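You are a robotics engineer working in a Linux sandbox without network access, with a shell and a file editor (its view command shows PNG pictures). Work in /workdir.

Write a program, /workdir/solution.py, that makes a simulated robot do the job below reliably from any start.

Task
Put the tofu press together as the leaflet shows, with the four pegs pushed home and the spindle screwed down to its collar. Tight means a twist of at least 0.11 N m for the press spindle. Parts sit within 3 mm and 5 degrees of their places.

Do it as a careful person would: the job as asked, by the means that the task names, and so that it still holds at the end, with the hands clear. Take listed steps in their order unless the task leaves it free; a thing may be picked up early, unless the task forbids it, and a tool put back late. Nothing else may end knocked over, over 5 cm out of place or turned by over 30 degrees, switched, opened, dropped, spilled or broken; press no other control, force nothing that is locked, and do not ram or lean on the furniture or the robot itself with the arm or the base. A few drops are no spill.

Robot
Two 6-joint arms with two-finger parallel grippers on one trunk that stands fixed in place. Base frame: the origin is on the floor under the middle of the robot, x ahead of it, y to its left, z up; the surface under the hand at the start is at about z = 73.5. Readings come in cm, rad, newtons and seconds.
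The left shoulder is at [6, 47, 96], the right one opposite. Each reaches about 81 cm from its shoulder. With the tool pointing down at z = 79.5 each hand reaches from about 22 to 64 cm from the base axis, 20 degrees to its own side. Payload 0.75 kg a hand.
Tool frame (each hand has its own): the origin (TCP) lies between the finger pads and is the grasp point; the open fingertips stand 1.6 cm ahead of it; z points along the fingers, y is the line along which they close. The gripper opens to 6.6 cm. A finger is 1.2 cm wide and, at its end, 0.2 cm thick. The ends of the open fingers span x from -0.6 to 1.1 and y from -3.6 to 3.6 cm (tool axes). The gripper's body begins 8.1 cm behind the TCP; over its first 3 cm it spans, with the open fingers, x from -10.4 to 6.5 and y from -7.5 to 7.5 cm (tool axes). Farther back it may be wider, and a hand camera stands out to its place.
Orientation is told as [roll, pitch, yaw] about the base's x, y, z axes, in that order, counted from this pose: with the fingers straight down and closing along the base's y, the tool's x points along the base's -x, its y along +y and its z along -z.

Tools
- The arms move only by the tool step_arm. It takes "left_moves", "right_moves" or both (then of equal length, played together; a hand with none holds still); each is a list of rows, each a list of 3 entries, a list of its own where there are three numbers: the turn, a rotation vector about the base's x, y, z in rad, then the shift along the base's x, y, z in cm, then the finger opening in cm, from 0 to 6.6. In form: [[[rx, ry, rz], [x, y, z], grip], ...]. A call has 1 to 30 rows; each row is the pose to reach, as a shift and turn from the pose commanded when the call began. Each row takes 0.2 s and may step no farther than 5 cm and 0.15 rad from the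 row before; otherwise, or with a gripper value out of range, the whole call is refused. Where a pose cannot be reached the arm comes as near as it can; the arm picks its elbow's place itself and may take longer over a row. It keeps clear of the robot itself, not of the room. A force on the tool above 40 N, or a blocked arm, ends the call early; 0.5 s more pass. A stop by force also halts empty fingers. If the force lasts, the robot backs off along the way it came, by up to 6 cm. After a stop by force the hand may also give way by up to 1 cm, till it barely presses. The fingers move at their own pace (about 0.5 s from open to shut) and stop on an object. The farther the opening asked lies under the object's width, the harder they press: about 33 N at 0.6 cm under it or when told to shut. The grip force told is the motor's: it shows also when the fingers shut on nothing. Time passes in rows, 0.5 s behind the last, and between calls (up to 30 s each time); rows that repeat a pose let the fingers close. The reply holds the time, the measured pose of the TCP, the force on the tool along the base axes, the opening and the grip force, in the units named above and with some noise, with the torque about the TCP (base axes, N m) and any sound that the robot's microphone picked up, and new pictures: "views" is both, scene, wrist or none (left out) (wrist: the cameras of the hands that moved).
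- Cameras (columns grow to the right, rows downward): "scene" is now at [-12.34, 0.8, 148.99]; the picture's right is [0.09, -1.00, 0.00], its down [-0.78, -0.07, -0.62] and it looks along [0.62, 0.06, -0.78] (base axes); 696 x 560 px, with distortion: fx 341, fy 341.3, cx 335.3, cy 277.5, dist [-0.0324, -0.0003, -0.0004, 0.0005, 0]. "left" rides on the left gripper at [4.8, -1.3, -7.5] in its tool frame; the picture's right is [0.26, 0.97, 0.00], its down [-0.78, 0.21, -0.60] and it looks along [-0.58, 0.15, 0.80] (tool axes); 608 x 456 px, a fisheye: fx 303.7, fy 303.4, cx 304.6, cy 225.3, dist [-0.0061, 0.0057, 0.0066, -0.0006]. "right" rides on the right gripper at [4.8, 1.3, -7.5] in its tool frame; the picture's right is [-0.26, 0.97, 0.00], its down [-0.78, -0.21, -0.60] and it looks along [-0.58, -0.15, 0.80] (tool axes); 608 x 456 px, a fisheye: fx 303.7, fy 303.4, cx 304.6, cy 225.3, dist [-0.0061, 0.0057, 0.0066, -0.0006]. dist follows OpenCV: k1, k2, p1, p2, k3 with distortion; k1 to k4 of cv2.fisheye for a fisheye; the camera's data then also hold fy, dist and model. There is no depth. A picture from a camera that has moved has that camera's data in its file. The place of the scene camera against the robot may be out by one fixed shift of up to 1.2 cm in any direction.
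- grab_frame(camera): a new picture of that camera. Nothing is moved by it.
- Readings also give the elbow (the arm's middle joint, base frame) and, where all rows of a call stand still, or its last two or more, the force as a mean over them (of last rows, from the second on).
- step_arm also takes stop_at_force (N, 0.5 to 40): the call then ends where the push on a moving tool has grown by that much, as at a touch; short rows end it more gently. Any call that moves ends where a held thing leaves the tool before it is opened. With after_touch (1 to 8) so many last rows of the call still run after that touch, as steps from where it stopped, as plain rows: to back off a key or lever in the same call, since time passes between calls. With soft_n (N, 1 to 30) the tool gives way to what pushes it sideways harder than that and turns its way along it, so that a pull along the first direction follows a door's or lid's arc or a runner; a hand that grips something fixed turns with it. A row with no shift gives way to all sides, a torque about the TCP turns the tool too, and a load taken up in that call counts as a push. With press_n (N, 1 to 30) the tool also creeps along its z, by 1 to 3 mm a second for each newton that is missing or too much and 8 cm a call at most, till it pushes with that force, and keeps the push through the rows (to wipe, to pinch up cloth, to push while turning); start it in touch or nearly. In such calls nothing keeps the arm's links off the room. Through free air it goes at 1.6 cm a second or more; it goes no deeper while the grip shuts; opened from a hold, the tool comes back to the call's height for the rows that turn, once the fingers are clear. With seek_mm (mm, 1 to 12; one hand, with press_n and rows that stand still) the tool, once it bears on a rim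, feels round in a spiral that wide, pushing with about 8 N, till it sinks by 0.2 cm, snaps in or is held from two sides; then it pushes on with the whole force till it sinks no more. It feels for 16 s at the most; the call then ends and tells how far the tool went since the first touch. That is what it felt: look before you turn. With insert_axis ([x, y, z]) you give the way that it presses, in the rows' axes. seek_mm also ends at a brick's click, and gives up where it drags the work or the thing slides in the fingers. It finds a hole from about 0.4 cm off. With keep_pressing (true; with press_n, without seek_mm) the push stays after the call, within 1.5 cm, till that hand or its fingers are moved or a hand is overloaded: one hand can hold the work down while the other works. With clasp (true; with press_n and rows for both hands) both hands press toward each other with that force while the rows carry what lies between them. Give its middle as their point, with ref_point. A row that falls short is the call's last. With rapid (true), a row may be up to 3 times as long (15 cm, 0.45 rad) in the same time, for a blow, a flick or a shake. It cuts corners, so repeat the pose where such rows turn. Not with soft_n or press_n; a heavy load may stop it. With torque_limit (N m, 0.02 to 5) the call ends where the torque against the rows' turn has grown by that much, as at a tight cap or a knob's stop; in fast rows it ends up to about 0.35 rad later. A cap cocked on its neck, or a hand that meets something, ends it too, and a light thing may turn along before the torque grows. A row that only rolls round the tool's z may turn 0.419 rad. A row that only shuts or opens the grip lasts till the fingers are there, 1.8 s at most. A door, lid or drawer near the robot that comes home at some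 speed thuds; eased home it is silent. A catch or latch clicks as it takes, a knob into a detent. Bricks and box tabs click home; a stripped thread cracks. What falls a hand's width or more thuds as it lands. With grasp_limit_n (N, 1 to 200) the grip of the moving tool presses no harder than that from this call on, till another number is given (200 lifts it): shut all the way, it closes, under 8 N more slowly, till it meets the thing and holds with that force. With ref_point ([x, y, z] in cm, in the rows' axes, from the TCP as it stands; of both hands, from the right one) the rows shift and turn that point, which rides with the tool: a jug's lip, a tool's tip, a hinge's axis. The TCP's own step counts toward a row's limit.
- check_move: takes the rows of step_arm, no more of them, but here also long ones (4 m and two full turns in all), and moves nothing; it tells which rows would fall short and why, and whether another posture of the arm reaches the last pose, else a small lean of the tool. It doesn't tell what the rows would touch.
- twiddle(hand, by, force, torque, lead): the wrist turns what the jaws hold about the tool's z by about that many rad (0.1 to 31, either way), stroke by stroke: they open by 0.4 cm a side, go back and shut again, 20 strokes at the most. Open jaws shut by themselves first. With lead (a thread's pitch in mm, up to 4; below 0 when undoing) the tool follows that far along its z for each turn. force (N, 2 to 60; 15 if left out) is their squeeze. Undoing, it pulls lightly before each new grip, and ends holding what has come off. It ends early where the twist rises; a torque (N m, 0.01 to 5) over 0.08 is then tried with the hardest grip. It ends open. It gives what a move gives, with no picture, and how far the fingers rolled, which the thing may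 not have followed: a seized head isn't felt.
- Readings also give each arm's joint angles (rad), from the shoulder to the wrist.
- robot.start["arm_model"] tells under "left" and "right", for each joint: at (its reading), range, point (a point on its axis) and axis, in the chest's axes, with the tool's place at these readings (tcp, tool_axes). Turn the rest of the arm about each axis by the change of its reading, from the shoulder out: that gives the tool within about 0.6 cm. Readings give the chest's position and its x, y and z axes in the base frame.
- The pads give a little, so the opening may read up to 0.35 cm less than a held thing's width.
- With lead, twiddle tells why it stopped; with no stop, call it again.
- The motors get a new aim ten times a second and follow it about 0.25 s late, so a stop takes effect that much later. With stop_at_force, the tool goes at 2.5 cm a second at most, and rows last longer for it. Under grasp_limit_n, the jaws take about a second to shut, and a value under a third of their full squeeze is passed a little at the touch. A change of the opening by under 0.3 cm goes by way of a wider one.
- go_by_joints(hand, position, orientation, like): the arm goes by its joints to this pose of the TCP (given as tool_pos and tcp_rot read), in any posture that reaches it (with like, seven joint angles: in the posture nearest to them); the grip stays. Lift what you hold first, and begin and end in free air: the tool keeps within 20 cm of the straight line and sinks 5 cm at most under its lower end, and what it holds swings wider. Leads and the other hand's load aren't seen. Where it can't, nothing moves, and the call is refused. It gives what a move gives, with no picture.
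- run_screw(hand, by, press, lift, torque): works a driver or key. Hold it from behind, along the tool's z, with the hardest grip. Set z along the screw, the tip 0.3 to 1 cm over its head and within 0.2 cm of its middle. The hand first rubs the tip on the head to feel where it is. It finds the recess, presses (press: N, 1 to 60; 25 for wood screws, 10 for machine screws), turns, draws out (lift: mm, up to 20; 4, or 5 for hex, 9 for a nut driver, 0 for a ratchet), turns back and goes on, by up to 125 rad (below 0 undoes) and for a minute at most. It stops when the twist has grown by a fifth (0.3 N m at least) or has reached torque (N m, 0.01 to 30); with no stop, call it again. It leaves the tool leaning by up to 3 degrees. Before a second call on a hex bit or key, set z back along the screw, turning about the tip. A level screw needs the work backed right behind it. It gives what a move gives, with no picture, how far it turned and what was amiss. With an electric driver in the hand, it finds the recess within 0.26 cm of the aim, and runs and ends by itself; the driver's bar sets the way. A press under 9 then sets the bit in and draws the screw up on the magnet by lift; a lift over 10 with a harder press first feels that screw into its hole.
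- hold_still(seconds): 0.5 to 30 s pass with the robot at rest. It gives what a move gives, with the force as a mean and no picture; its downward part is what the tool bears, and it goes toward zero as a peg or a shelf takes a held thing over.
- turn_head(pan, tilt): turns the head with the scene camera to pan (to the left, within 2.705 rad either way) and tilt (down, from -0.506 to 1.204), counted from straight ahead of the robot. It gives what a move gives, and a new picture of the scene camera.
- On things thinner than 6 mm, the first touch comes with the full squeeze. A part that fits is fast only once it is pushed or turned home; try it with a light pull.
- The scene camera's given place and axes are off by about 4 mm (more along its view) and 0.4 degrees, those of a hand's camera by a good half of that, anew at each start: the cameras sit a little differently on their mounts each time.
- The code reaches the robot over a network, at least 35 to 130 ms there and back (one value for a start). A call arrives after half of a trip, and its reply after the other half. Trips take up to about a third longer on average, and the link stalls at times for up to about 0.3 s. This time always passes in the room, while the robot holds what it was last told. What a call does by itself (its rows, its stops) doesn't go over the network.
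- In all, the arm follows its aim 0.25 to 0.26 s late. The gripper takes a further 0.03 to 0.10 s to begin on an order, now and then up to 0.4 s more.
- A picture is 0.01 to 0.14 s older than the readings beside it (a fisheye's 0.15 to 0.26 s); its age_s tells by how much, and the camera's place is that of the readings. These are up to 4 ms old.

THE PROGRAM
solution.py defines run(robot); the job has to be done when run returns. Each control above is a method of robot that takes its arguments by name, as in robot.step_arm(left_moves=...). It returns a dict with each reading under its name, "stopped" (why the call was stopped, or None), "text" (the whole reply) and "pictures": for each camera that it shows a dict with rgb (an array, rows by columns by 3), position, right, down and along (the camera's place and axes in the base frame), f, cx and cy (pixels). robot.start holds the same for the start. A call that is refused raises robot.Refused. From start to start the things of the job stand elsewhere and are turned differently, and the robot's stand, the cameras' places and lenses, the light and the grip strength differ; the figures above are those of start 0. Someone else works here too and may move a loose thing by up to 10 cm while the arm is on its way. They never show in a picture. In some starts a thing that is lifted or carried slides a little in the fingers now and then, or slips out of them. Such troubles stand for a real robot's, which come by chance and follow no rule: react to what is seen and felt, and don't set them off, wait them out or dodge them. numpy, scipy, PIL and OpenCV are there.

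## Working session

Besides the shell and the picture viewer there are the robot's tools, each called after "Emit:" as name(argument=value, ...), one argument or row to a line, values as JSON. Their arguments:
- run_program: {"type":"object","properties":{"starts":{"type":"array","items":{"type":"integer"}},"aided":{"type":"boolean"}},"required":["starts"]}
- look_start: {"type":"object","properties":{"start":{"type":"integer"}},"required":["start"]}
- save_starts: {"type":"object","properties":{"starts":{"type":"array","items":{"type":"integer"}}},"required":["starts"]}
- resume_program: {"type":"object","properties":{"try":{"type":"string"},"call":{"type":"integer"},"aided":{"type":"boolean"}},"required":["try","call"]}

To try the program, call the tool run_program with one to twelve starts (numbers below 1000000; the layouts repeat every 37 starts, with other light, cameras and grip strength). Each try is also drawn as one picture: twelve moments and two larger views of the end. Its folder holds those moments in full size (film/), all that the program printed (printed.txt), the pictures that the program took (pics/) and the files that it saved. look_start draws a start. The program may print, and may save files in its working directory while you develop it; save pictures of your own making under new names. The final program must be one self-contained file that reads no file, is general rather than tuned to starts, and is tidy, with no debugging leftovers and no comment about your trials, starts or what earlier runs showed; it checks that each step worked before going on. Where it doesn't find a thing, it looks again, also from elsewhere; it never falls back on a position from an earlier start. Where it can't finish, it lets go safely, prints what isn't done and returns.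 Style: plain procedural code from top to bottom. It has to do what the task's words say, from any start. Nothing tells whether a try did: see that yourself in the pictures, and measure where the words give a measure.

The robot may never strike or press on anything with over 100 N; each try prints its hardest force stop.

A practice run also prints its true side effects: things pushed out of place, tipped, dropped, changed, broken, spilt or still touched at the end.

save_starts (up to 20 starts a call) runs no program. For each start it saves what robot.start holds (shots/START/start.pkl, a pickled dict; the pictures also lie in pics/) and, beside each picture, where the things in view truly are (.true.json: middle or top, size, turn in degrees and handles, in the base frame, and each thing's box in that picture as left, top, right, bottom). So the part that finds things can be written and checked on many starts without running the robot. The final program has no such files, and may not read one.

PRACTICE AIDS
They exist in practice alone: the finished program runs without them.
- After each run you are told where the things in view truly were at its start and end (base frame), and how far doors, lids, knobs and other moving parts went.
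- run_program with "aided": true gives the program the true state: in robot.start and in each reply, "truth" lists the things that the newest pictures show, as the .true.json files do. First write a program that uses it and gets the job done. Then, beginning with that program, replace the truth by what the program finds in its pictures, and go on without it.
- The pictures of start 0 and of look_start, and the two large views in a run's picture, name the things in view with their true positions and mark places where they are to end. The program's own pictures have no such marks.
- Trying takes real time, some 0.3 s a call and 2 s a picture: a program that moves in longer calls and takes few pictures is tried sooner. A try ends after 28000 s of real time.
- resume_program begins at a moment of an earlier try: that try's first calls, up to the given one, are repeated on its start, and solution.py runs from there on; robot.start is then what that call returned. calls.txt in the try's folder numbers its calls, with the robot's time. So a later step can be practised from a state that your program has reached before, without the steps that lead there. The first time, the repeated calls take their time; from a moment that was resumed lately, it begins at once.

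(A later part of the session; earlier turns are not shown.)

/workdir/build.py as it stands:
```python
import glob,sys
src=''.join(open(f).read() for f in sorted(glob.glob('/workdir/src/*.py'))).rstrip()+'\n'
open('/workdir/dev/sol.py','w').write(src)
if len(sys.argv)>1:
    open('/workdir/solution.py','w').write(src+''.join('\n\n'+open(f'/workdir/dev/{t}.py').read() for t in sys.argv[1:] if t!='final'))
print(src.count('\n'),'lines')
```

```bash
cd /workdir; cat src/45_search.py; cat dev/tail.py; cat dev/e42.py | head -120
```

```text
# ---------------------------------------------------------------- finding things by colour

FLAT = np.array([1, 1, 0, 0, 0, 1])
FALLEN = np.array([0.6, 0.6, 0.6, 0.3, 0.3, 0.3])
RESTING = np.array([0.6, 0.6, 0.04, 0.01, 0.01, 0.15])


def likeness(picture):
    """Per pixel and material, how well the colour suits, from 0 to 1."""
    red, green, blue = np.log(255 * picture["linear"] ** (1 / 2.2) + 6).transpose(2, 0, 1)
    colour = np.dstack([red - blue, red - green, green - 4.8])
    mat = (colour < (-0.27, -0.11, 1)).all(2) & (green > 4.1)
    if mat.sum() > 1500:
        colour -= np.median(colour[mat], 0) - COLOURS[BLUE]
    near = np.exp(-0.5 * norm((colour[:, :, None] - np.float32(COLOURS)) / np.float32([0.22, 0.1, 0.6])) ** 2)
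    wood = np.clip((colour[..., :1] + colour[..., 1:2] - 0.1) / 0.2, 0, 1)
    suits = np.where(np.arange(len(COLOURS)) >= PALE, wood, 1 - wood) * (0.55 + 0.45 * near)
    suits[..., UNKNOWN] = 0.75
    return suits


def coarse_rays(picture):
    """The rays through every third pixel."""
    height, width = picture["rgb"].shape[:2]
    pixels = grid(np.arange(1.0, height + 1, 3), np.arange(1.0, width + 1, 3))[:, None, ::-1].copy()
    lens = np.array([[picture["f"], 0, picture["cx"]], [0, picture["fy"], picture["cy"]], [0, 0, 1]])
    straighten = cv2.fisheye.undistortPoints if picture["model"] == "fisheye" else cv2.undistortPoints
    flat = straighten(pixels, lens, np.array(picture["dist"], float))[:, 0]
    return unit(np.c_[flat, np.ones(len(flat))])


def evidence(picture, names):
    """What the named bodies and the arms explain of a picture: depth and material per coarse ray."""
    if "suits" not in picture:
        rays = coarse_rays(picture)
        arms = np.concatenate([arm_depth(picture["balls"], some) for some in np.array_split(rays, 8)])
        picture.update(suits=likeness(picture), rays=rays, arms=arms)
    view = camera_pose(picture)
    depth, material = picture["arms"], np.full(len(picture["arms"]), UNKNOWN)
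    if names:
        solids = solids_in(view, names)
        distance, face = cast(solids, picture["rays"])
        depth, material = np.minimum(depth, distance), np.where(distance < depth, solids["material"][face // 3], UNKNOWN)
    return picture, inv(view), depth, material


def support(views, points, materials):
    """How much better the pictures are explained with these points, and how many of them they show."""
    gain = shown = 0
    for picture, into_camera, depth, explained in views:
        local = at(into_camera, points)
        pixels = project(picture, local)
        visible = in_frame(picture, local, pixels)
        column, row = np.moveaxis(np.rint(pixels * visible[..., None]).astype(int), -1, 0)
        ray = row // 3 * -(-picture["rgb"].shape[1] // 3) + column // 3
        visible &= norm(local) < depth[ray] + 0.3
        better = picture["suits"][row, column, materials] - picture["suits"][row, column, explained[ray]]
        gain, shown = gain + (better * visible).mean(-1), shown + visible.mean(-1)
    return gain, shown


def jiggle(poses, spread):
    """Poses moved at random along and about the base's axes."""
    centre = shift(poses[:, :3, 3])
    return centre @ from_step(RANDOM.normal(size=(len(poses), 6)) * spread) @ inv(centre) @ poses


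def climb(score, poses, spread, rounds=4):
    """The best-scoring pose near the given ones."""
    for scale in np.geomspace(1, 0.2, rounds):
        best = poses[np.argsort(-score(poses))[:8]]
        poses = np.concatenate([best, jiggle(np.repeat(best, 12, 0), np.multiply(spread, scale))])
    return poses[np.argmax(score(poses))]


def resting_poses(name):
    """How a part can rest at the mat's origin, the way in which it is laid out first."""
    body, poses = model(name), []
    for rotation in KINDS[PARTS[name]][2]:
        middle = at(rotation, body["cloud"]).mean(0)
        poses.append(shift((-middle[X], -middle[Y], -at(rotation, body["points"])[:, Z].min())) @ rotation)
    return poses


def laid_poses(name, views, rest):
    """Poses of a part resting in one way on the spots of the mat that look most like it."""
    body = model(name)
    spots = pose_of("mat") @ shift(grid(np.arange(-30, 32, 0.9), np.arange(-48, 49, 0.9), [0]))
    spun = at(turns(16) @ rest, body["cloud"][:16, None])[:, 0] * [0.4, 0.4, 1]
    likely = spots[np.argsort(-support(views, at(spots, spun), body["cloud_material"][:16])[0])[:400]]
    count = max(1, 20 // len(symmetries(name))) if abs(rest[Z, Z]) > 0.99 else 20
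    return (likely[:, None] @ turns(20)[:count] @ rest).reshape(-1, 4, 4)


def fallen_poses(name, views):
    """Poses of a part turned any way, its length along two points in space that look like its wood."""
    body, extent = model(name), np.ptp(model(name)["points"], axis=0)
    points = at(pose_of("mat"), RANDOM.uniform((-30, -48, -1), (32, 56, 3), (60000, 3)))
    if name in LOST:
        below = np.r_[LOST[name][:2, 3], pose_of("mat")[Z, 3] + 1.5]
        points = np.vstack([points, RANDOM.normal(below, (8, 8, 3.5), (60000, 3))])
    gain = support(views, points[:, None], body["cloud_material"][:1])[0]
    gain[points[:, Z] < TABLE_HEIGHT] = 0
    a, b = np.concatenate([points[np.argsort(-gain)[RANDOM.integers(count, size=(2, 4000))]] for count in (30, 150, 700)], 1)
    a, b = (ends[norm(b - a) < extent.max()] for ends in (a, b))
    along = from_step(np.c_[(a + b) / 2, PI * unit(unit(b - a) + EYE[extent.argmax(), :3])])
    rolled = along @ turn(extent.argmax(), RANDOM.uniform(0, 2 * PI, len(a)))
    return rolled @ shift(-body["cloud"].mean(0))


def search(name, pictures, any_way):
    """A few poses at which a part explains colours that the others leave, and how well it does."""
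    body, middle = model(name), shift(model(name)["cloud"].mean(0))
    views = [evidence(picture, [other for other in bodies() if other != name]) for picture in pictures]

    def score(poses, count=160):
        return support(views, at(poses @ inv(middle), body["cloud"][:count]), body["cloud_material"][:count])[0]

    families = [(laid_poses(name, views, rest), RESTING * FLAT, 4) for rest in resting_poses(name)[:9 if any_way else 1]]
    if any_way:
        families.append((fallen_poses(name, views), FALLEN, 12))
    found = [pose_of("mat") @ slot @ middle for slot in RACK_SLOTS.get(PARTS[name], [])]
    for poses, spread, rounds in families:
        poses = (poses @ middle)[np.argsort(-score(poses @ middle, 30))]
        for _ in range(4):
            if len(poses):
                near = norm((poses - poses[0])[:, :3, 3]) < 2.5
                found.append(climb(score, poses[near][:60], spread, rounds))
                poses = poses[~near]
    gains = score(np.array(found))
    least = 0.3 + (max(0, score(pose_of(name) @ middle)) if name in PARENT else 0)
    return [(found[k] @ inv(middle), gains[k]) for k in np.argsort(-gains)[:8] if gains[k] > least]


def fit_from(pictures, name, starts, shown=None):
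    """Set a node to that of the starting poses from which its edges match best; the first is favoured."""
    before, trials = remember(), []
    for pose in starts:
        LOCAL[name] = inv(pose_of(PARENT[name])) @ pose
        seen, share = fit(pictures, [shown or name], (9, 3))[shown or name]
        trials.append((share * seen / (seen + 4) - 0.02 * bool(trials), LOCAL[name]))
        restore(before)
    quality, LOCAL[name] = max(trials, key=lambda trial: trial[0])
    return quality


def find(name, pictures, any_way=False):
    """Search for a loose part by its colours, and take the pose at which its edges match best."""
    before, best, middle = remember(), (0, remember()), shift(model(name)["cloud"].mean(0))
    spins = {"upright": turns(12)[:6], "spindle": turns(18)[:3]}.get(PARTS[name], EYE[None])
    if any_way:
        spins = middle @ np.vstack([spins, turn(X, PI) @ spins]) @ inv(middle)
    for pose, gain in search(name, pictures, any_way):
        pose = nearest_twin(name, pose) if name in PARENT else pose
        put(name, "mat", pose, RESTING)
        loosen(name, any_way * np.array([0, 0, 0.5, 0.15, 0.15, 0]), shift((pose @ middle)[:3, 3]))
        quality = fit_from(pictures, name, pose @ spins)
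        for _ in range(2 * any_way):
            if quality < 0.65 and not best[0]:
                shaken_up = jiggle(np.tile(pose_of(name) @ middle, (8, 1, 1)), FALLEN / 2) @ inv(middle)
                quality = fit_from(pictures, name, [pose_of(name), *shaken_up])
        if PARTS[name] in REVERSIBLE and LOCAL[name][Z, Z] < 0:
            put(name, "mat", pose_of(name) @ shift(2 * model(name)["frames"][0, :3, 3]) @ turn(X, PI), JOLT)
        if quality > (0.56 if any_way else 0.48) and quality ** 2 * gain > best[0]:
            best = (quality ** 2 * gain, remember())
        restore(before)
    restore(best[1])
    return best[0] > 0


def find_in_rack(name, pictures):
    """Look for a part in the free slots of its rack."""
    body, views = model(name), [evidence(picture, bodies()) for picture in pictures]
    for slot in RACK_SLOTS.get(PARTS[name], []):
        pose = pose_of("mat") @ slot
        gain, shown = support(views, at(pose, body["cloud"]), body["cloud_material"])
        if gain > 0.25 * shown and all(norm(pose_of(other)[:3, 3] - pose[:3, 3]) > 2 for other in bodies()):
            put(name, "mat", pose, [0.2, 0.1, 0.06, 0.015, 0.015, 0.02])
            return True
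    return False


def find_in_place(name, pictures):
    """Look for a part that has gone missing near its place at every depth of its way in."""
    job = job_for(name)
    if name in LOST and norm((LOST[name] - goal_of(job))[:3, 3]) < job["hover"] + 6:
        put(name, "bed", LOST[name], 3 * JOLT)
        heights = np.linspace(job["floor"], job["depth"], int(2 * job["depth"]) + 2)
        if fit_from(pictures, name, nearest_twin(name, goal_of(job)) @ shift(np.outer(heights, UP))) < 0.56:
            del PARENT[name]


def lose_unmatched(quality, supports):
    """Give up the loose parts on some supports that should show in the pictures but do not."""
    for name, (seen, share) in quality.items():
        if name != "bed" and name not in SEATS and PARENT[name] in supports and seen > 30 and share < 0.42:
            lose(name)


def find_missing(pictures):
    """Search for the parts that are not known and for loose ones that no longer match, first as they are laid out."""
    lose_unmatched(fit(pictures, bodies()), ("mat", "bed"))
    for name in unknown_parts():
        find_in_place(name, pictures)
    for any_way in (False, True):
        for name in unknown_parts():
            if any_way or name not in LOST and not find_in_rack(name, pictures):
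                find(name, pictures, any_way)
    fit(pictures, bodies())


def find_mat(picture):
    body, views = model("mat"), [evidence(picture, [])]
    points = grid(np.linspace(-27.5, 27.5, 18), np.linspace(-44.5, 44.5, 28), [0])
    poses = shift(grid(np.arange(40, 80, 3), np.arange(-24, 25, 3), [TABLE_HEIGHT - body["points"][:, Z].min()]))
    pose = climb(lambda some: support(views, at(some, points), BLUE)[0], poses, [2, 2, 0, 0, 0, 0.06], 6)
    put("mat", None, pose, [2, 2, 0.3, 0.002, 0.002, 0.03])
    return fit([picture], ["mat"], (14, 12, 6, 3))["mat"][1] > 0.4


def find_hand(hand, picture):
    """Learn how a hand's camera sits, by its fingers, and where the hand truly is, by the parts."""
    camera = hand + " camera"
    fit_from([picture], camera, jiggle(np.tile(pose_of(camera), (24, 1, 1)), [0.2] * 3 + [0] * 3), hand)
    fit([picture], [hand], (3,))
    _, into_camera, arms, unknown = evidence(picture, [])
    view, tool = camera_pose(picture), pose_of(hand)
    solids = solids_in(view, bodies())
    depth, face = cast(solids, picture["rays"])
    materials = solids["material"][face // 3]
    wooden = np.nonzero(face // 3 >= len(model("mat")["half"]))[0]
    k = np.concatenate([RANDOM.permutation(group)[:300] for group in (wooden, np.nonzero(materials == BLUE)[0])])
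    points = at(view, picture["rays"][k] * depth[k, None])
    views = [(picture, into_camera, arms, unknown)]

    def score(poses):
        gain, shown = support(views, at(tool @ inv(poses), points), materials[k])
        return (gain - 0.02) / (shown + 0.03)

    spread = np.array([0.7] * 3 + [0.05] * 3)
    best = climb(score, jiggle(np.tile(tool, (1200, 1, 1)), spread), spread / 2, 6)
    constrain(hand, "mat", inv(pose_of("mat")) @ best, [0.7] * 3 + [0.015] * 3)
    fit([picture], bodies(), (16, 12, 6, 3))


def pin(picture):
    """Fix a picture's camera to the mat, so that it can be used after the camera has moved on."""
    picture.update(offset=inv(pose_of("mat")) @ camera_pose(picture), node="mat")
    return picture


# ================= DEV ONLY =================
import pickle, time, traceback, copy, os, sys, builtins
cv2.setNumThreads(1)
np.set_printoptions(precision=2, suppress=True, linewidth=200)
DEV = dict(n=0, t=0, job=None, pics=0, truth={}, resume=None, stop=None)
def dlog(*a):
    with open('log.txt', 'a') as f: builtins.print(f"{DEV['n']:4d} {DEV['t']:6.1f}", *a, file=f)
def ddump(fn, o):
    with open(fn, 'ab') as f: pickle.dump(o, f)
def print(*a):
    dlog('PRINT', *a)
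    if sys.exc_info()[0] and not issubclass(sys.exc_info()[0], RuntimeError): dlog(traceback.format_exc())
    if 'ot done' in str(a[0]): builtins.print(*a)
def dstate():
    p, l, c = remember()
    return dict(parent=p, local=l, cov=c, arms=copy.deepcopy(ARMS), fitted=dict(FITTED), seats=dict(SEATS), n=DEV['n'], job=DEV['job'])
class Spy:
    def __init__(s, r): s.r = r; s.start = r.start; s.Refused = r.Refused
    def __getattr__(s, k):
        def call(**kw):
            o = getattr(s.r, k)(**kw); DEV['n'] += 1; DEV['t'] = o.get('t', DEV['t']); DEV['o'] = o if 't' in o else DEV.get('o')
            ddump('calls.pkl', dict(n=DEV['n'], k=k, kw=kw, who=sys._getframe(1).f_code.co_name, arms=copy.deepcopy(ARMS), r={a: b for a, b in o.items() if a != 'pictures'}))
            for c, p in (o.get('pictures') or {}).items():
                os.makedirs('p', exist_ok=True)
                pickle.dump(dict(cam=c, pic=dict(p, rgb=cv2.imencode('.jpg', p['rgb'][:, :, ::-1], [1, 96, cv2.IMWRITE_JPEG_SAMPLING_FACTOR, cv2.IMWRITE_JPEG_SAMPLING_FACTOR_444])[1]), state=dstate(), truth=o.get('truth')), open(f"p/{DEV['n']:04d}.pkl", 'wb'))
            for l in o.get('text', '').split('\n'):
                if 'stops so far' not in l and any(w in l.lower() for w in ('sound', 'heard', 'micro', 'reach', 'stop', 'short', 'clear')): dlog('TEXT', l[:300])
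            return o
        return call
def _wrap(name, after):
    f = globals()[name]
    def g(*a, **k):
        t = time.process_time(); o = f(*a, **k); after(o, time.process_time() - t, *a, **k); return o
    globals()[name] = g
def _mis():
    j = JOBS.get(DEV['job']); o = ''
    for n in PARTS:
        if j and n in PARENT and 'bed' in PARENT and PARTS[n] == j['kind'] and PARENT[n] != 'mat' and (n not in FITTED.values() or n == 'spindle'):
            e = to_step(inv(nearest_twin(n, goal_of(j))) @ pose_of(n))
            if norm(e[:3]) < 12: o += f" mis{e[:3]}{np.degrees(e[3:]).round(1)}"
    return o
def _follow(st, t, robot, hand, path, *a, **k):
    e = pose_of(hand)[:3, 3] - tool_pose(hand, np.array(path[-1]))[:3, 3]; f = sys._getframe(2); o = DEV['o']
    dlog(f"{f.f_back.f_code.co_name}.{f.f_code.co_name} {hand[0]} n{len(path)} e{e} F{o[hand + '_force']} M{o[hand + '_ft_torque']} w{o[hand + '_grip_width']}" + _mis() + (' STOPPED' if st else ''))
def _look(o, t, robot, *a, **k):
    q = o[1]; j = JOBS.get(DEV['job'])
    dlog('LOOK', ''.join(p['camera'][0] for p in o[0]), f'{t:.1f}s', ' '.join(f"{n}:{a:.0f}/{b:.2f}" for n, (a, b) in q.items() if a > 8 and (b < .55 or n == 'bed' or j and PARTS.get(n) == j['kind'])), 'bed', to_step(LOCAL['bed'])[[0, 1, 5]] * [1, 1, 57.3] if 'bed' in PARENT else '', _mis())
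_wrap('follow', _follow); _wrap('look', _look)
_wrap('regain', lambda o, t, name, *a: dlog('REGAIN', name, o))
_wrap('grip', lambda o, t, robot, hand, name, grasp, width, *a: dlog('GRIP', hand, name, 'w', ARMS[hand]['width'], width, 'at', grasp[:3, 3], 'z', grasp[:3, 2], 'tilt', int(np.degrees(np.arccos(-pose_of(hand)[2, 2]))), 'off', to_step(LOCAL[name] @ grasp)))
_wrap('survey', lambda o, t, *a: dlog('SURVEY', f'{t:.1f}s', {n: pose_of(n)[:3, 3].round(1).tolist() + [round(float(pose_of(n)[2, 2]), 1)] for n in bodies()}, [LOCAL[h + ' joints'] * 1000 for h in HANDS]))
_wrap('slide', lambda o, t, robot, name, hand, g, w, steps: dlog('SLID', name, hand, to_step(steps[-1]), pose_of(name)[:3, 3], np.degrees(to_step(pose_of(name))[5]).round()))
_carry_on, _run = carry_on, run
def carry_on(robot, step, job):
    if step is draw_bed_near and bed_excess() < 1: return True
    if job['label'] == DEV['stop']: raise SystemError('stop')
    DEV['job'] = job['label']; dlog('JOB', step.__name__, job['label']); pickle.dump(dict(dstate(), t=DEV['t']), open(f"ck_{DEV['n']}.pkl", 'wb'))
    o = _carry_on(robot, step, job)
    if DEV.get('after'): DEV['after'](robot, step, job, o)
    return o
START = int(os.getcwd().split('start')[-1].split('_')[0]) if 'start' in os.getcwd() else -1
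def run(robot):
    spy = Spy(robot); t0 = time.time()
    try:
        if robot.start['t'] > 1:
            import glob
            cks = [pickle.load(open(f, 'rb')) for f in glob.glob('/workdir/dev/resume/*.pkl')]
            s = min(cks, key=lambda s: sum(norm(s['arms'][h]['read'] - read_joints(robot.start, h)) for h in HANDS))
            restore((s['parent'], s['local'], s['cov'])); FITTED.update(s['fitted']); SEATS.update(s['seats']); DEV['n'] = s['n']
            for h in HANDS: ARMS[h].update(s['arms'][h])
            (DEV['resume'] or assemble)(spy); carry_on(spy, withdraw, dict(label='withdrawing')); print('Not done:', [l for l in JOBS if not is_in_place(l)])
        else: _run(spy)
    except Exception:
        dlog(traceback.format_exc()); builtins.print(traceback.format_exc()[-150:])
    pickle.dump(dstate(), open('end.pkl', 'wb'))
    dlog('END', len(FITTED), f'wall {time.time() - t0:.0f} cpu {time.process_time():.0f}')
from ed import *
# dragging
sub('50','np.outer(0.85 * np.sin(tilt), UP)','np.outer(0.55 * np.sin(tilt), UP)')
sub('70','shift(-UP * (width == 0)) @ poses','shift(-1.15 * UP * (width == 0)) @ poses')
sub('70','''    poses = pose_of(name) @ steps[[0, *range(len(steps))]]''','''    poses = pose_of(name) @ steps[[0, 0, *range(len(steps))]]''')
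sub('70','''    return not grippable
''','''    return not grippable and gap_to_bed(name) < 14
''')
sub('70','job["tries"] > 3 or not is_shut_off','job["tries"] > 6 or not is_shut_off')
sub('70','''def is_shut_off(name):''','''def gap_to_bed(name):
    """How far a part's middle is from being over the bed."""
    middle = at(inv(pose_of("bed")) @ pose_of(name), model(name)["cloud"]).mean(0, keepdims=True)
    return body_distance("bed", middle * [1, 1, 0] + UP)[0]


def is_shut_off(name):''')
sub('70','gap_to_bed(name) < 14','gap_to_bed(name) < 17')
# lost parts
sub('30','LOST[name] = pose_of(name)[:3, 3]','LOST[name] = pose_of(name)')
sub('30','# where each part that has gone missing was last','# the last pose of each part that has gone missing')
sub('45','LOST[name][:2]','LOST[name][:2, 3]')
sub('65','LOST[name][:2]','LOST[name][:2, 3]')
sub('60','''            if name not in SEATS:
                lose(name)''','''            if name not in SEATS and not is_started(name, job_for(name)):
                lose(name)''')
func('45','find_missing','''def find_in_place(name, pictures):
    """Look for a part that has gone missing near its place at every depth of its way in."""
    job = job_for(name)
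    if name in LOST and norm((LOST[name] - goal_of(job))[:3, 3]) < job["hover"] + 6:
        put(name, "bed", LOST[name], 3 * JOLT)
        heights = np.linspace(job["floor"], job["depth"], int(2 * job["depth"]) + 2)
        if fit_from(pictures, name, nearest_twin(name, goal_of(job)) @ shift(np.outer(heights, UP))) < 0.56:
            del PARENT[name]


def lose_unmatched(quality, supports):
    """Give up the loose parts on some supports that should show in the pictures but do not."""
    for name, (seen, share) in quality.items():
        if name != "bed" and name not in SEATS and PARENT[name] in supports and seen > 30 and share < 0.42:
            lose(name)


def find_missing(pictures):
    """Search for the parts that are not known and for loose ones that no longer match, first as they are laid out."""
    lose_unmatched(fit(pictures, bodies()), ("mat", "bed"))
    for name in unknown_parts():
        find_in_place(name, pictures)
    for any_way in (False, True):
        for name in unknown_parts():
            if any_way or name not in LOST and not find_in_rack(name, pictures):
                find(name, pictures, any_way)
    fit(pictures, bodies())
''')
sub('65','''        starts += [pose_of("bed") @ SEATS[name]] if name in SEATS else []
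''','''        job = job_for(name)
        home = nearest_twin(name, goal_of(job)) @ shift(job["floor"] * UP)
        starts.append(pose_of("bed") @ SEATS[name] if name in SEATS else home)
''')
sub('70','''                    look(robot, ["scene", *HANDS])
''','''                    loose = next((name for name in bodies() if PARENT[name] == "bed" and name not in SEATS), None)
                    lose_unmatched(look(robot, ["scene", *HANDS], loose)[1], ["bed"])
''')
sub('70','''    if not width - 0.6 < ARMS[hand]["width"] < width + 0.3:
        set_grip(robot, hand, jaw_opening(hand, name, pose_of(hand), max(width, ARMS[hand]["width"])))
''','''    gap = ARMS[hand]["width"]
    if not width - 0.6 < gap < width + 0.3:
        set_grip(robot, hand, jaw_opening(hand, name, pose_of(hand), max(width, gap)))
        if gap < 0.2 and PARENT[name] == "bed" and name not in SEATS:
            lose(name)
''')
sub('70','''    started = [name for name in known if is_started(name, job)]
    if held and''','''    started = [name for name in known if is_started(name, job)]
    on_bed = started or [name for name in known if gap_to_bed(name) < 0]
    if held and''')
sub('70','''        job["tries"] = 0
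    elif started and job''','''        attach(started[0], "bed")
        job["tries"] = 0
    elif started and job''')
sub('70','''    elif known and not started and not is_placeable(known[0], job):
        make_way(robot, ["bed"], lambda name: is_placeable(known[0], job), variety)
    elif known:
        job["tries"] += bool(started)
        pick = plan_pick(job, started or known, variety)
        if pick:
            take(robot, *pick)
        elif not any(set_aside(robot, name, variety) for name in started or known):
            make_way(robot, known, is_grippable, variety)
    else:
        survey(robot, variety)
        if not any(name in PARENT for name in spare):
            raise RuntimeError("it is not to be seen")
''','''    elif not known or known != spare and not started and variety < 5:
        survey(robot, variety)
        if any(name not in PARENT for name in spare):
            raise RuntimeError(f"a {job['kind']} is not to be seen")
    elif not on_bed and not is_placeable(known[0], job):
        make_way(robot, ["bed"], lambda name: is_placeable(known[0], job), variety)
    else:
        job["tries"] += bool(started)
        pick = plan_pick(job, on_bed or known, variety)
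        if pick:
            take(robot, *pick)
        elif not any(set_aside(robot, name, variety) for name in on_bed or known):
            make_way(robot, on_bed or known, is_grippable, variety)
''')
sub('70','''f"a {job['kind']} is not to be seen"''','''f"the {job['kind']} is not to be seen"''')
sub('70','''        settle(robot, hand, tool, heading, 0.06, tips)
        look(robot)
''','''        settle(robot, hand, tool, heading, 0.06, tips)
        look(robot)
        if attempt and misfit(name, job)[1] > 1.5:
            raise RuntimeError("something keeps it from its place")
''')
```

```bash
cd /workdir; cp -r src old/src_019; python build.py final; python -m pyflakes solution.py 2>&1 | head; awk 'length>130' solution.py | wc -l
```

```text
2434 lines
python3.13: No module named pyflakes
0
```

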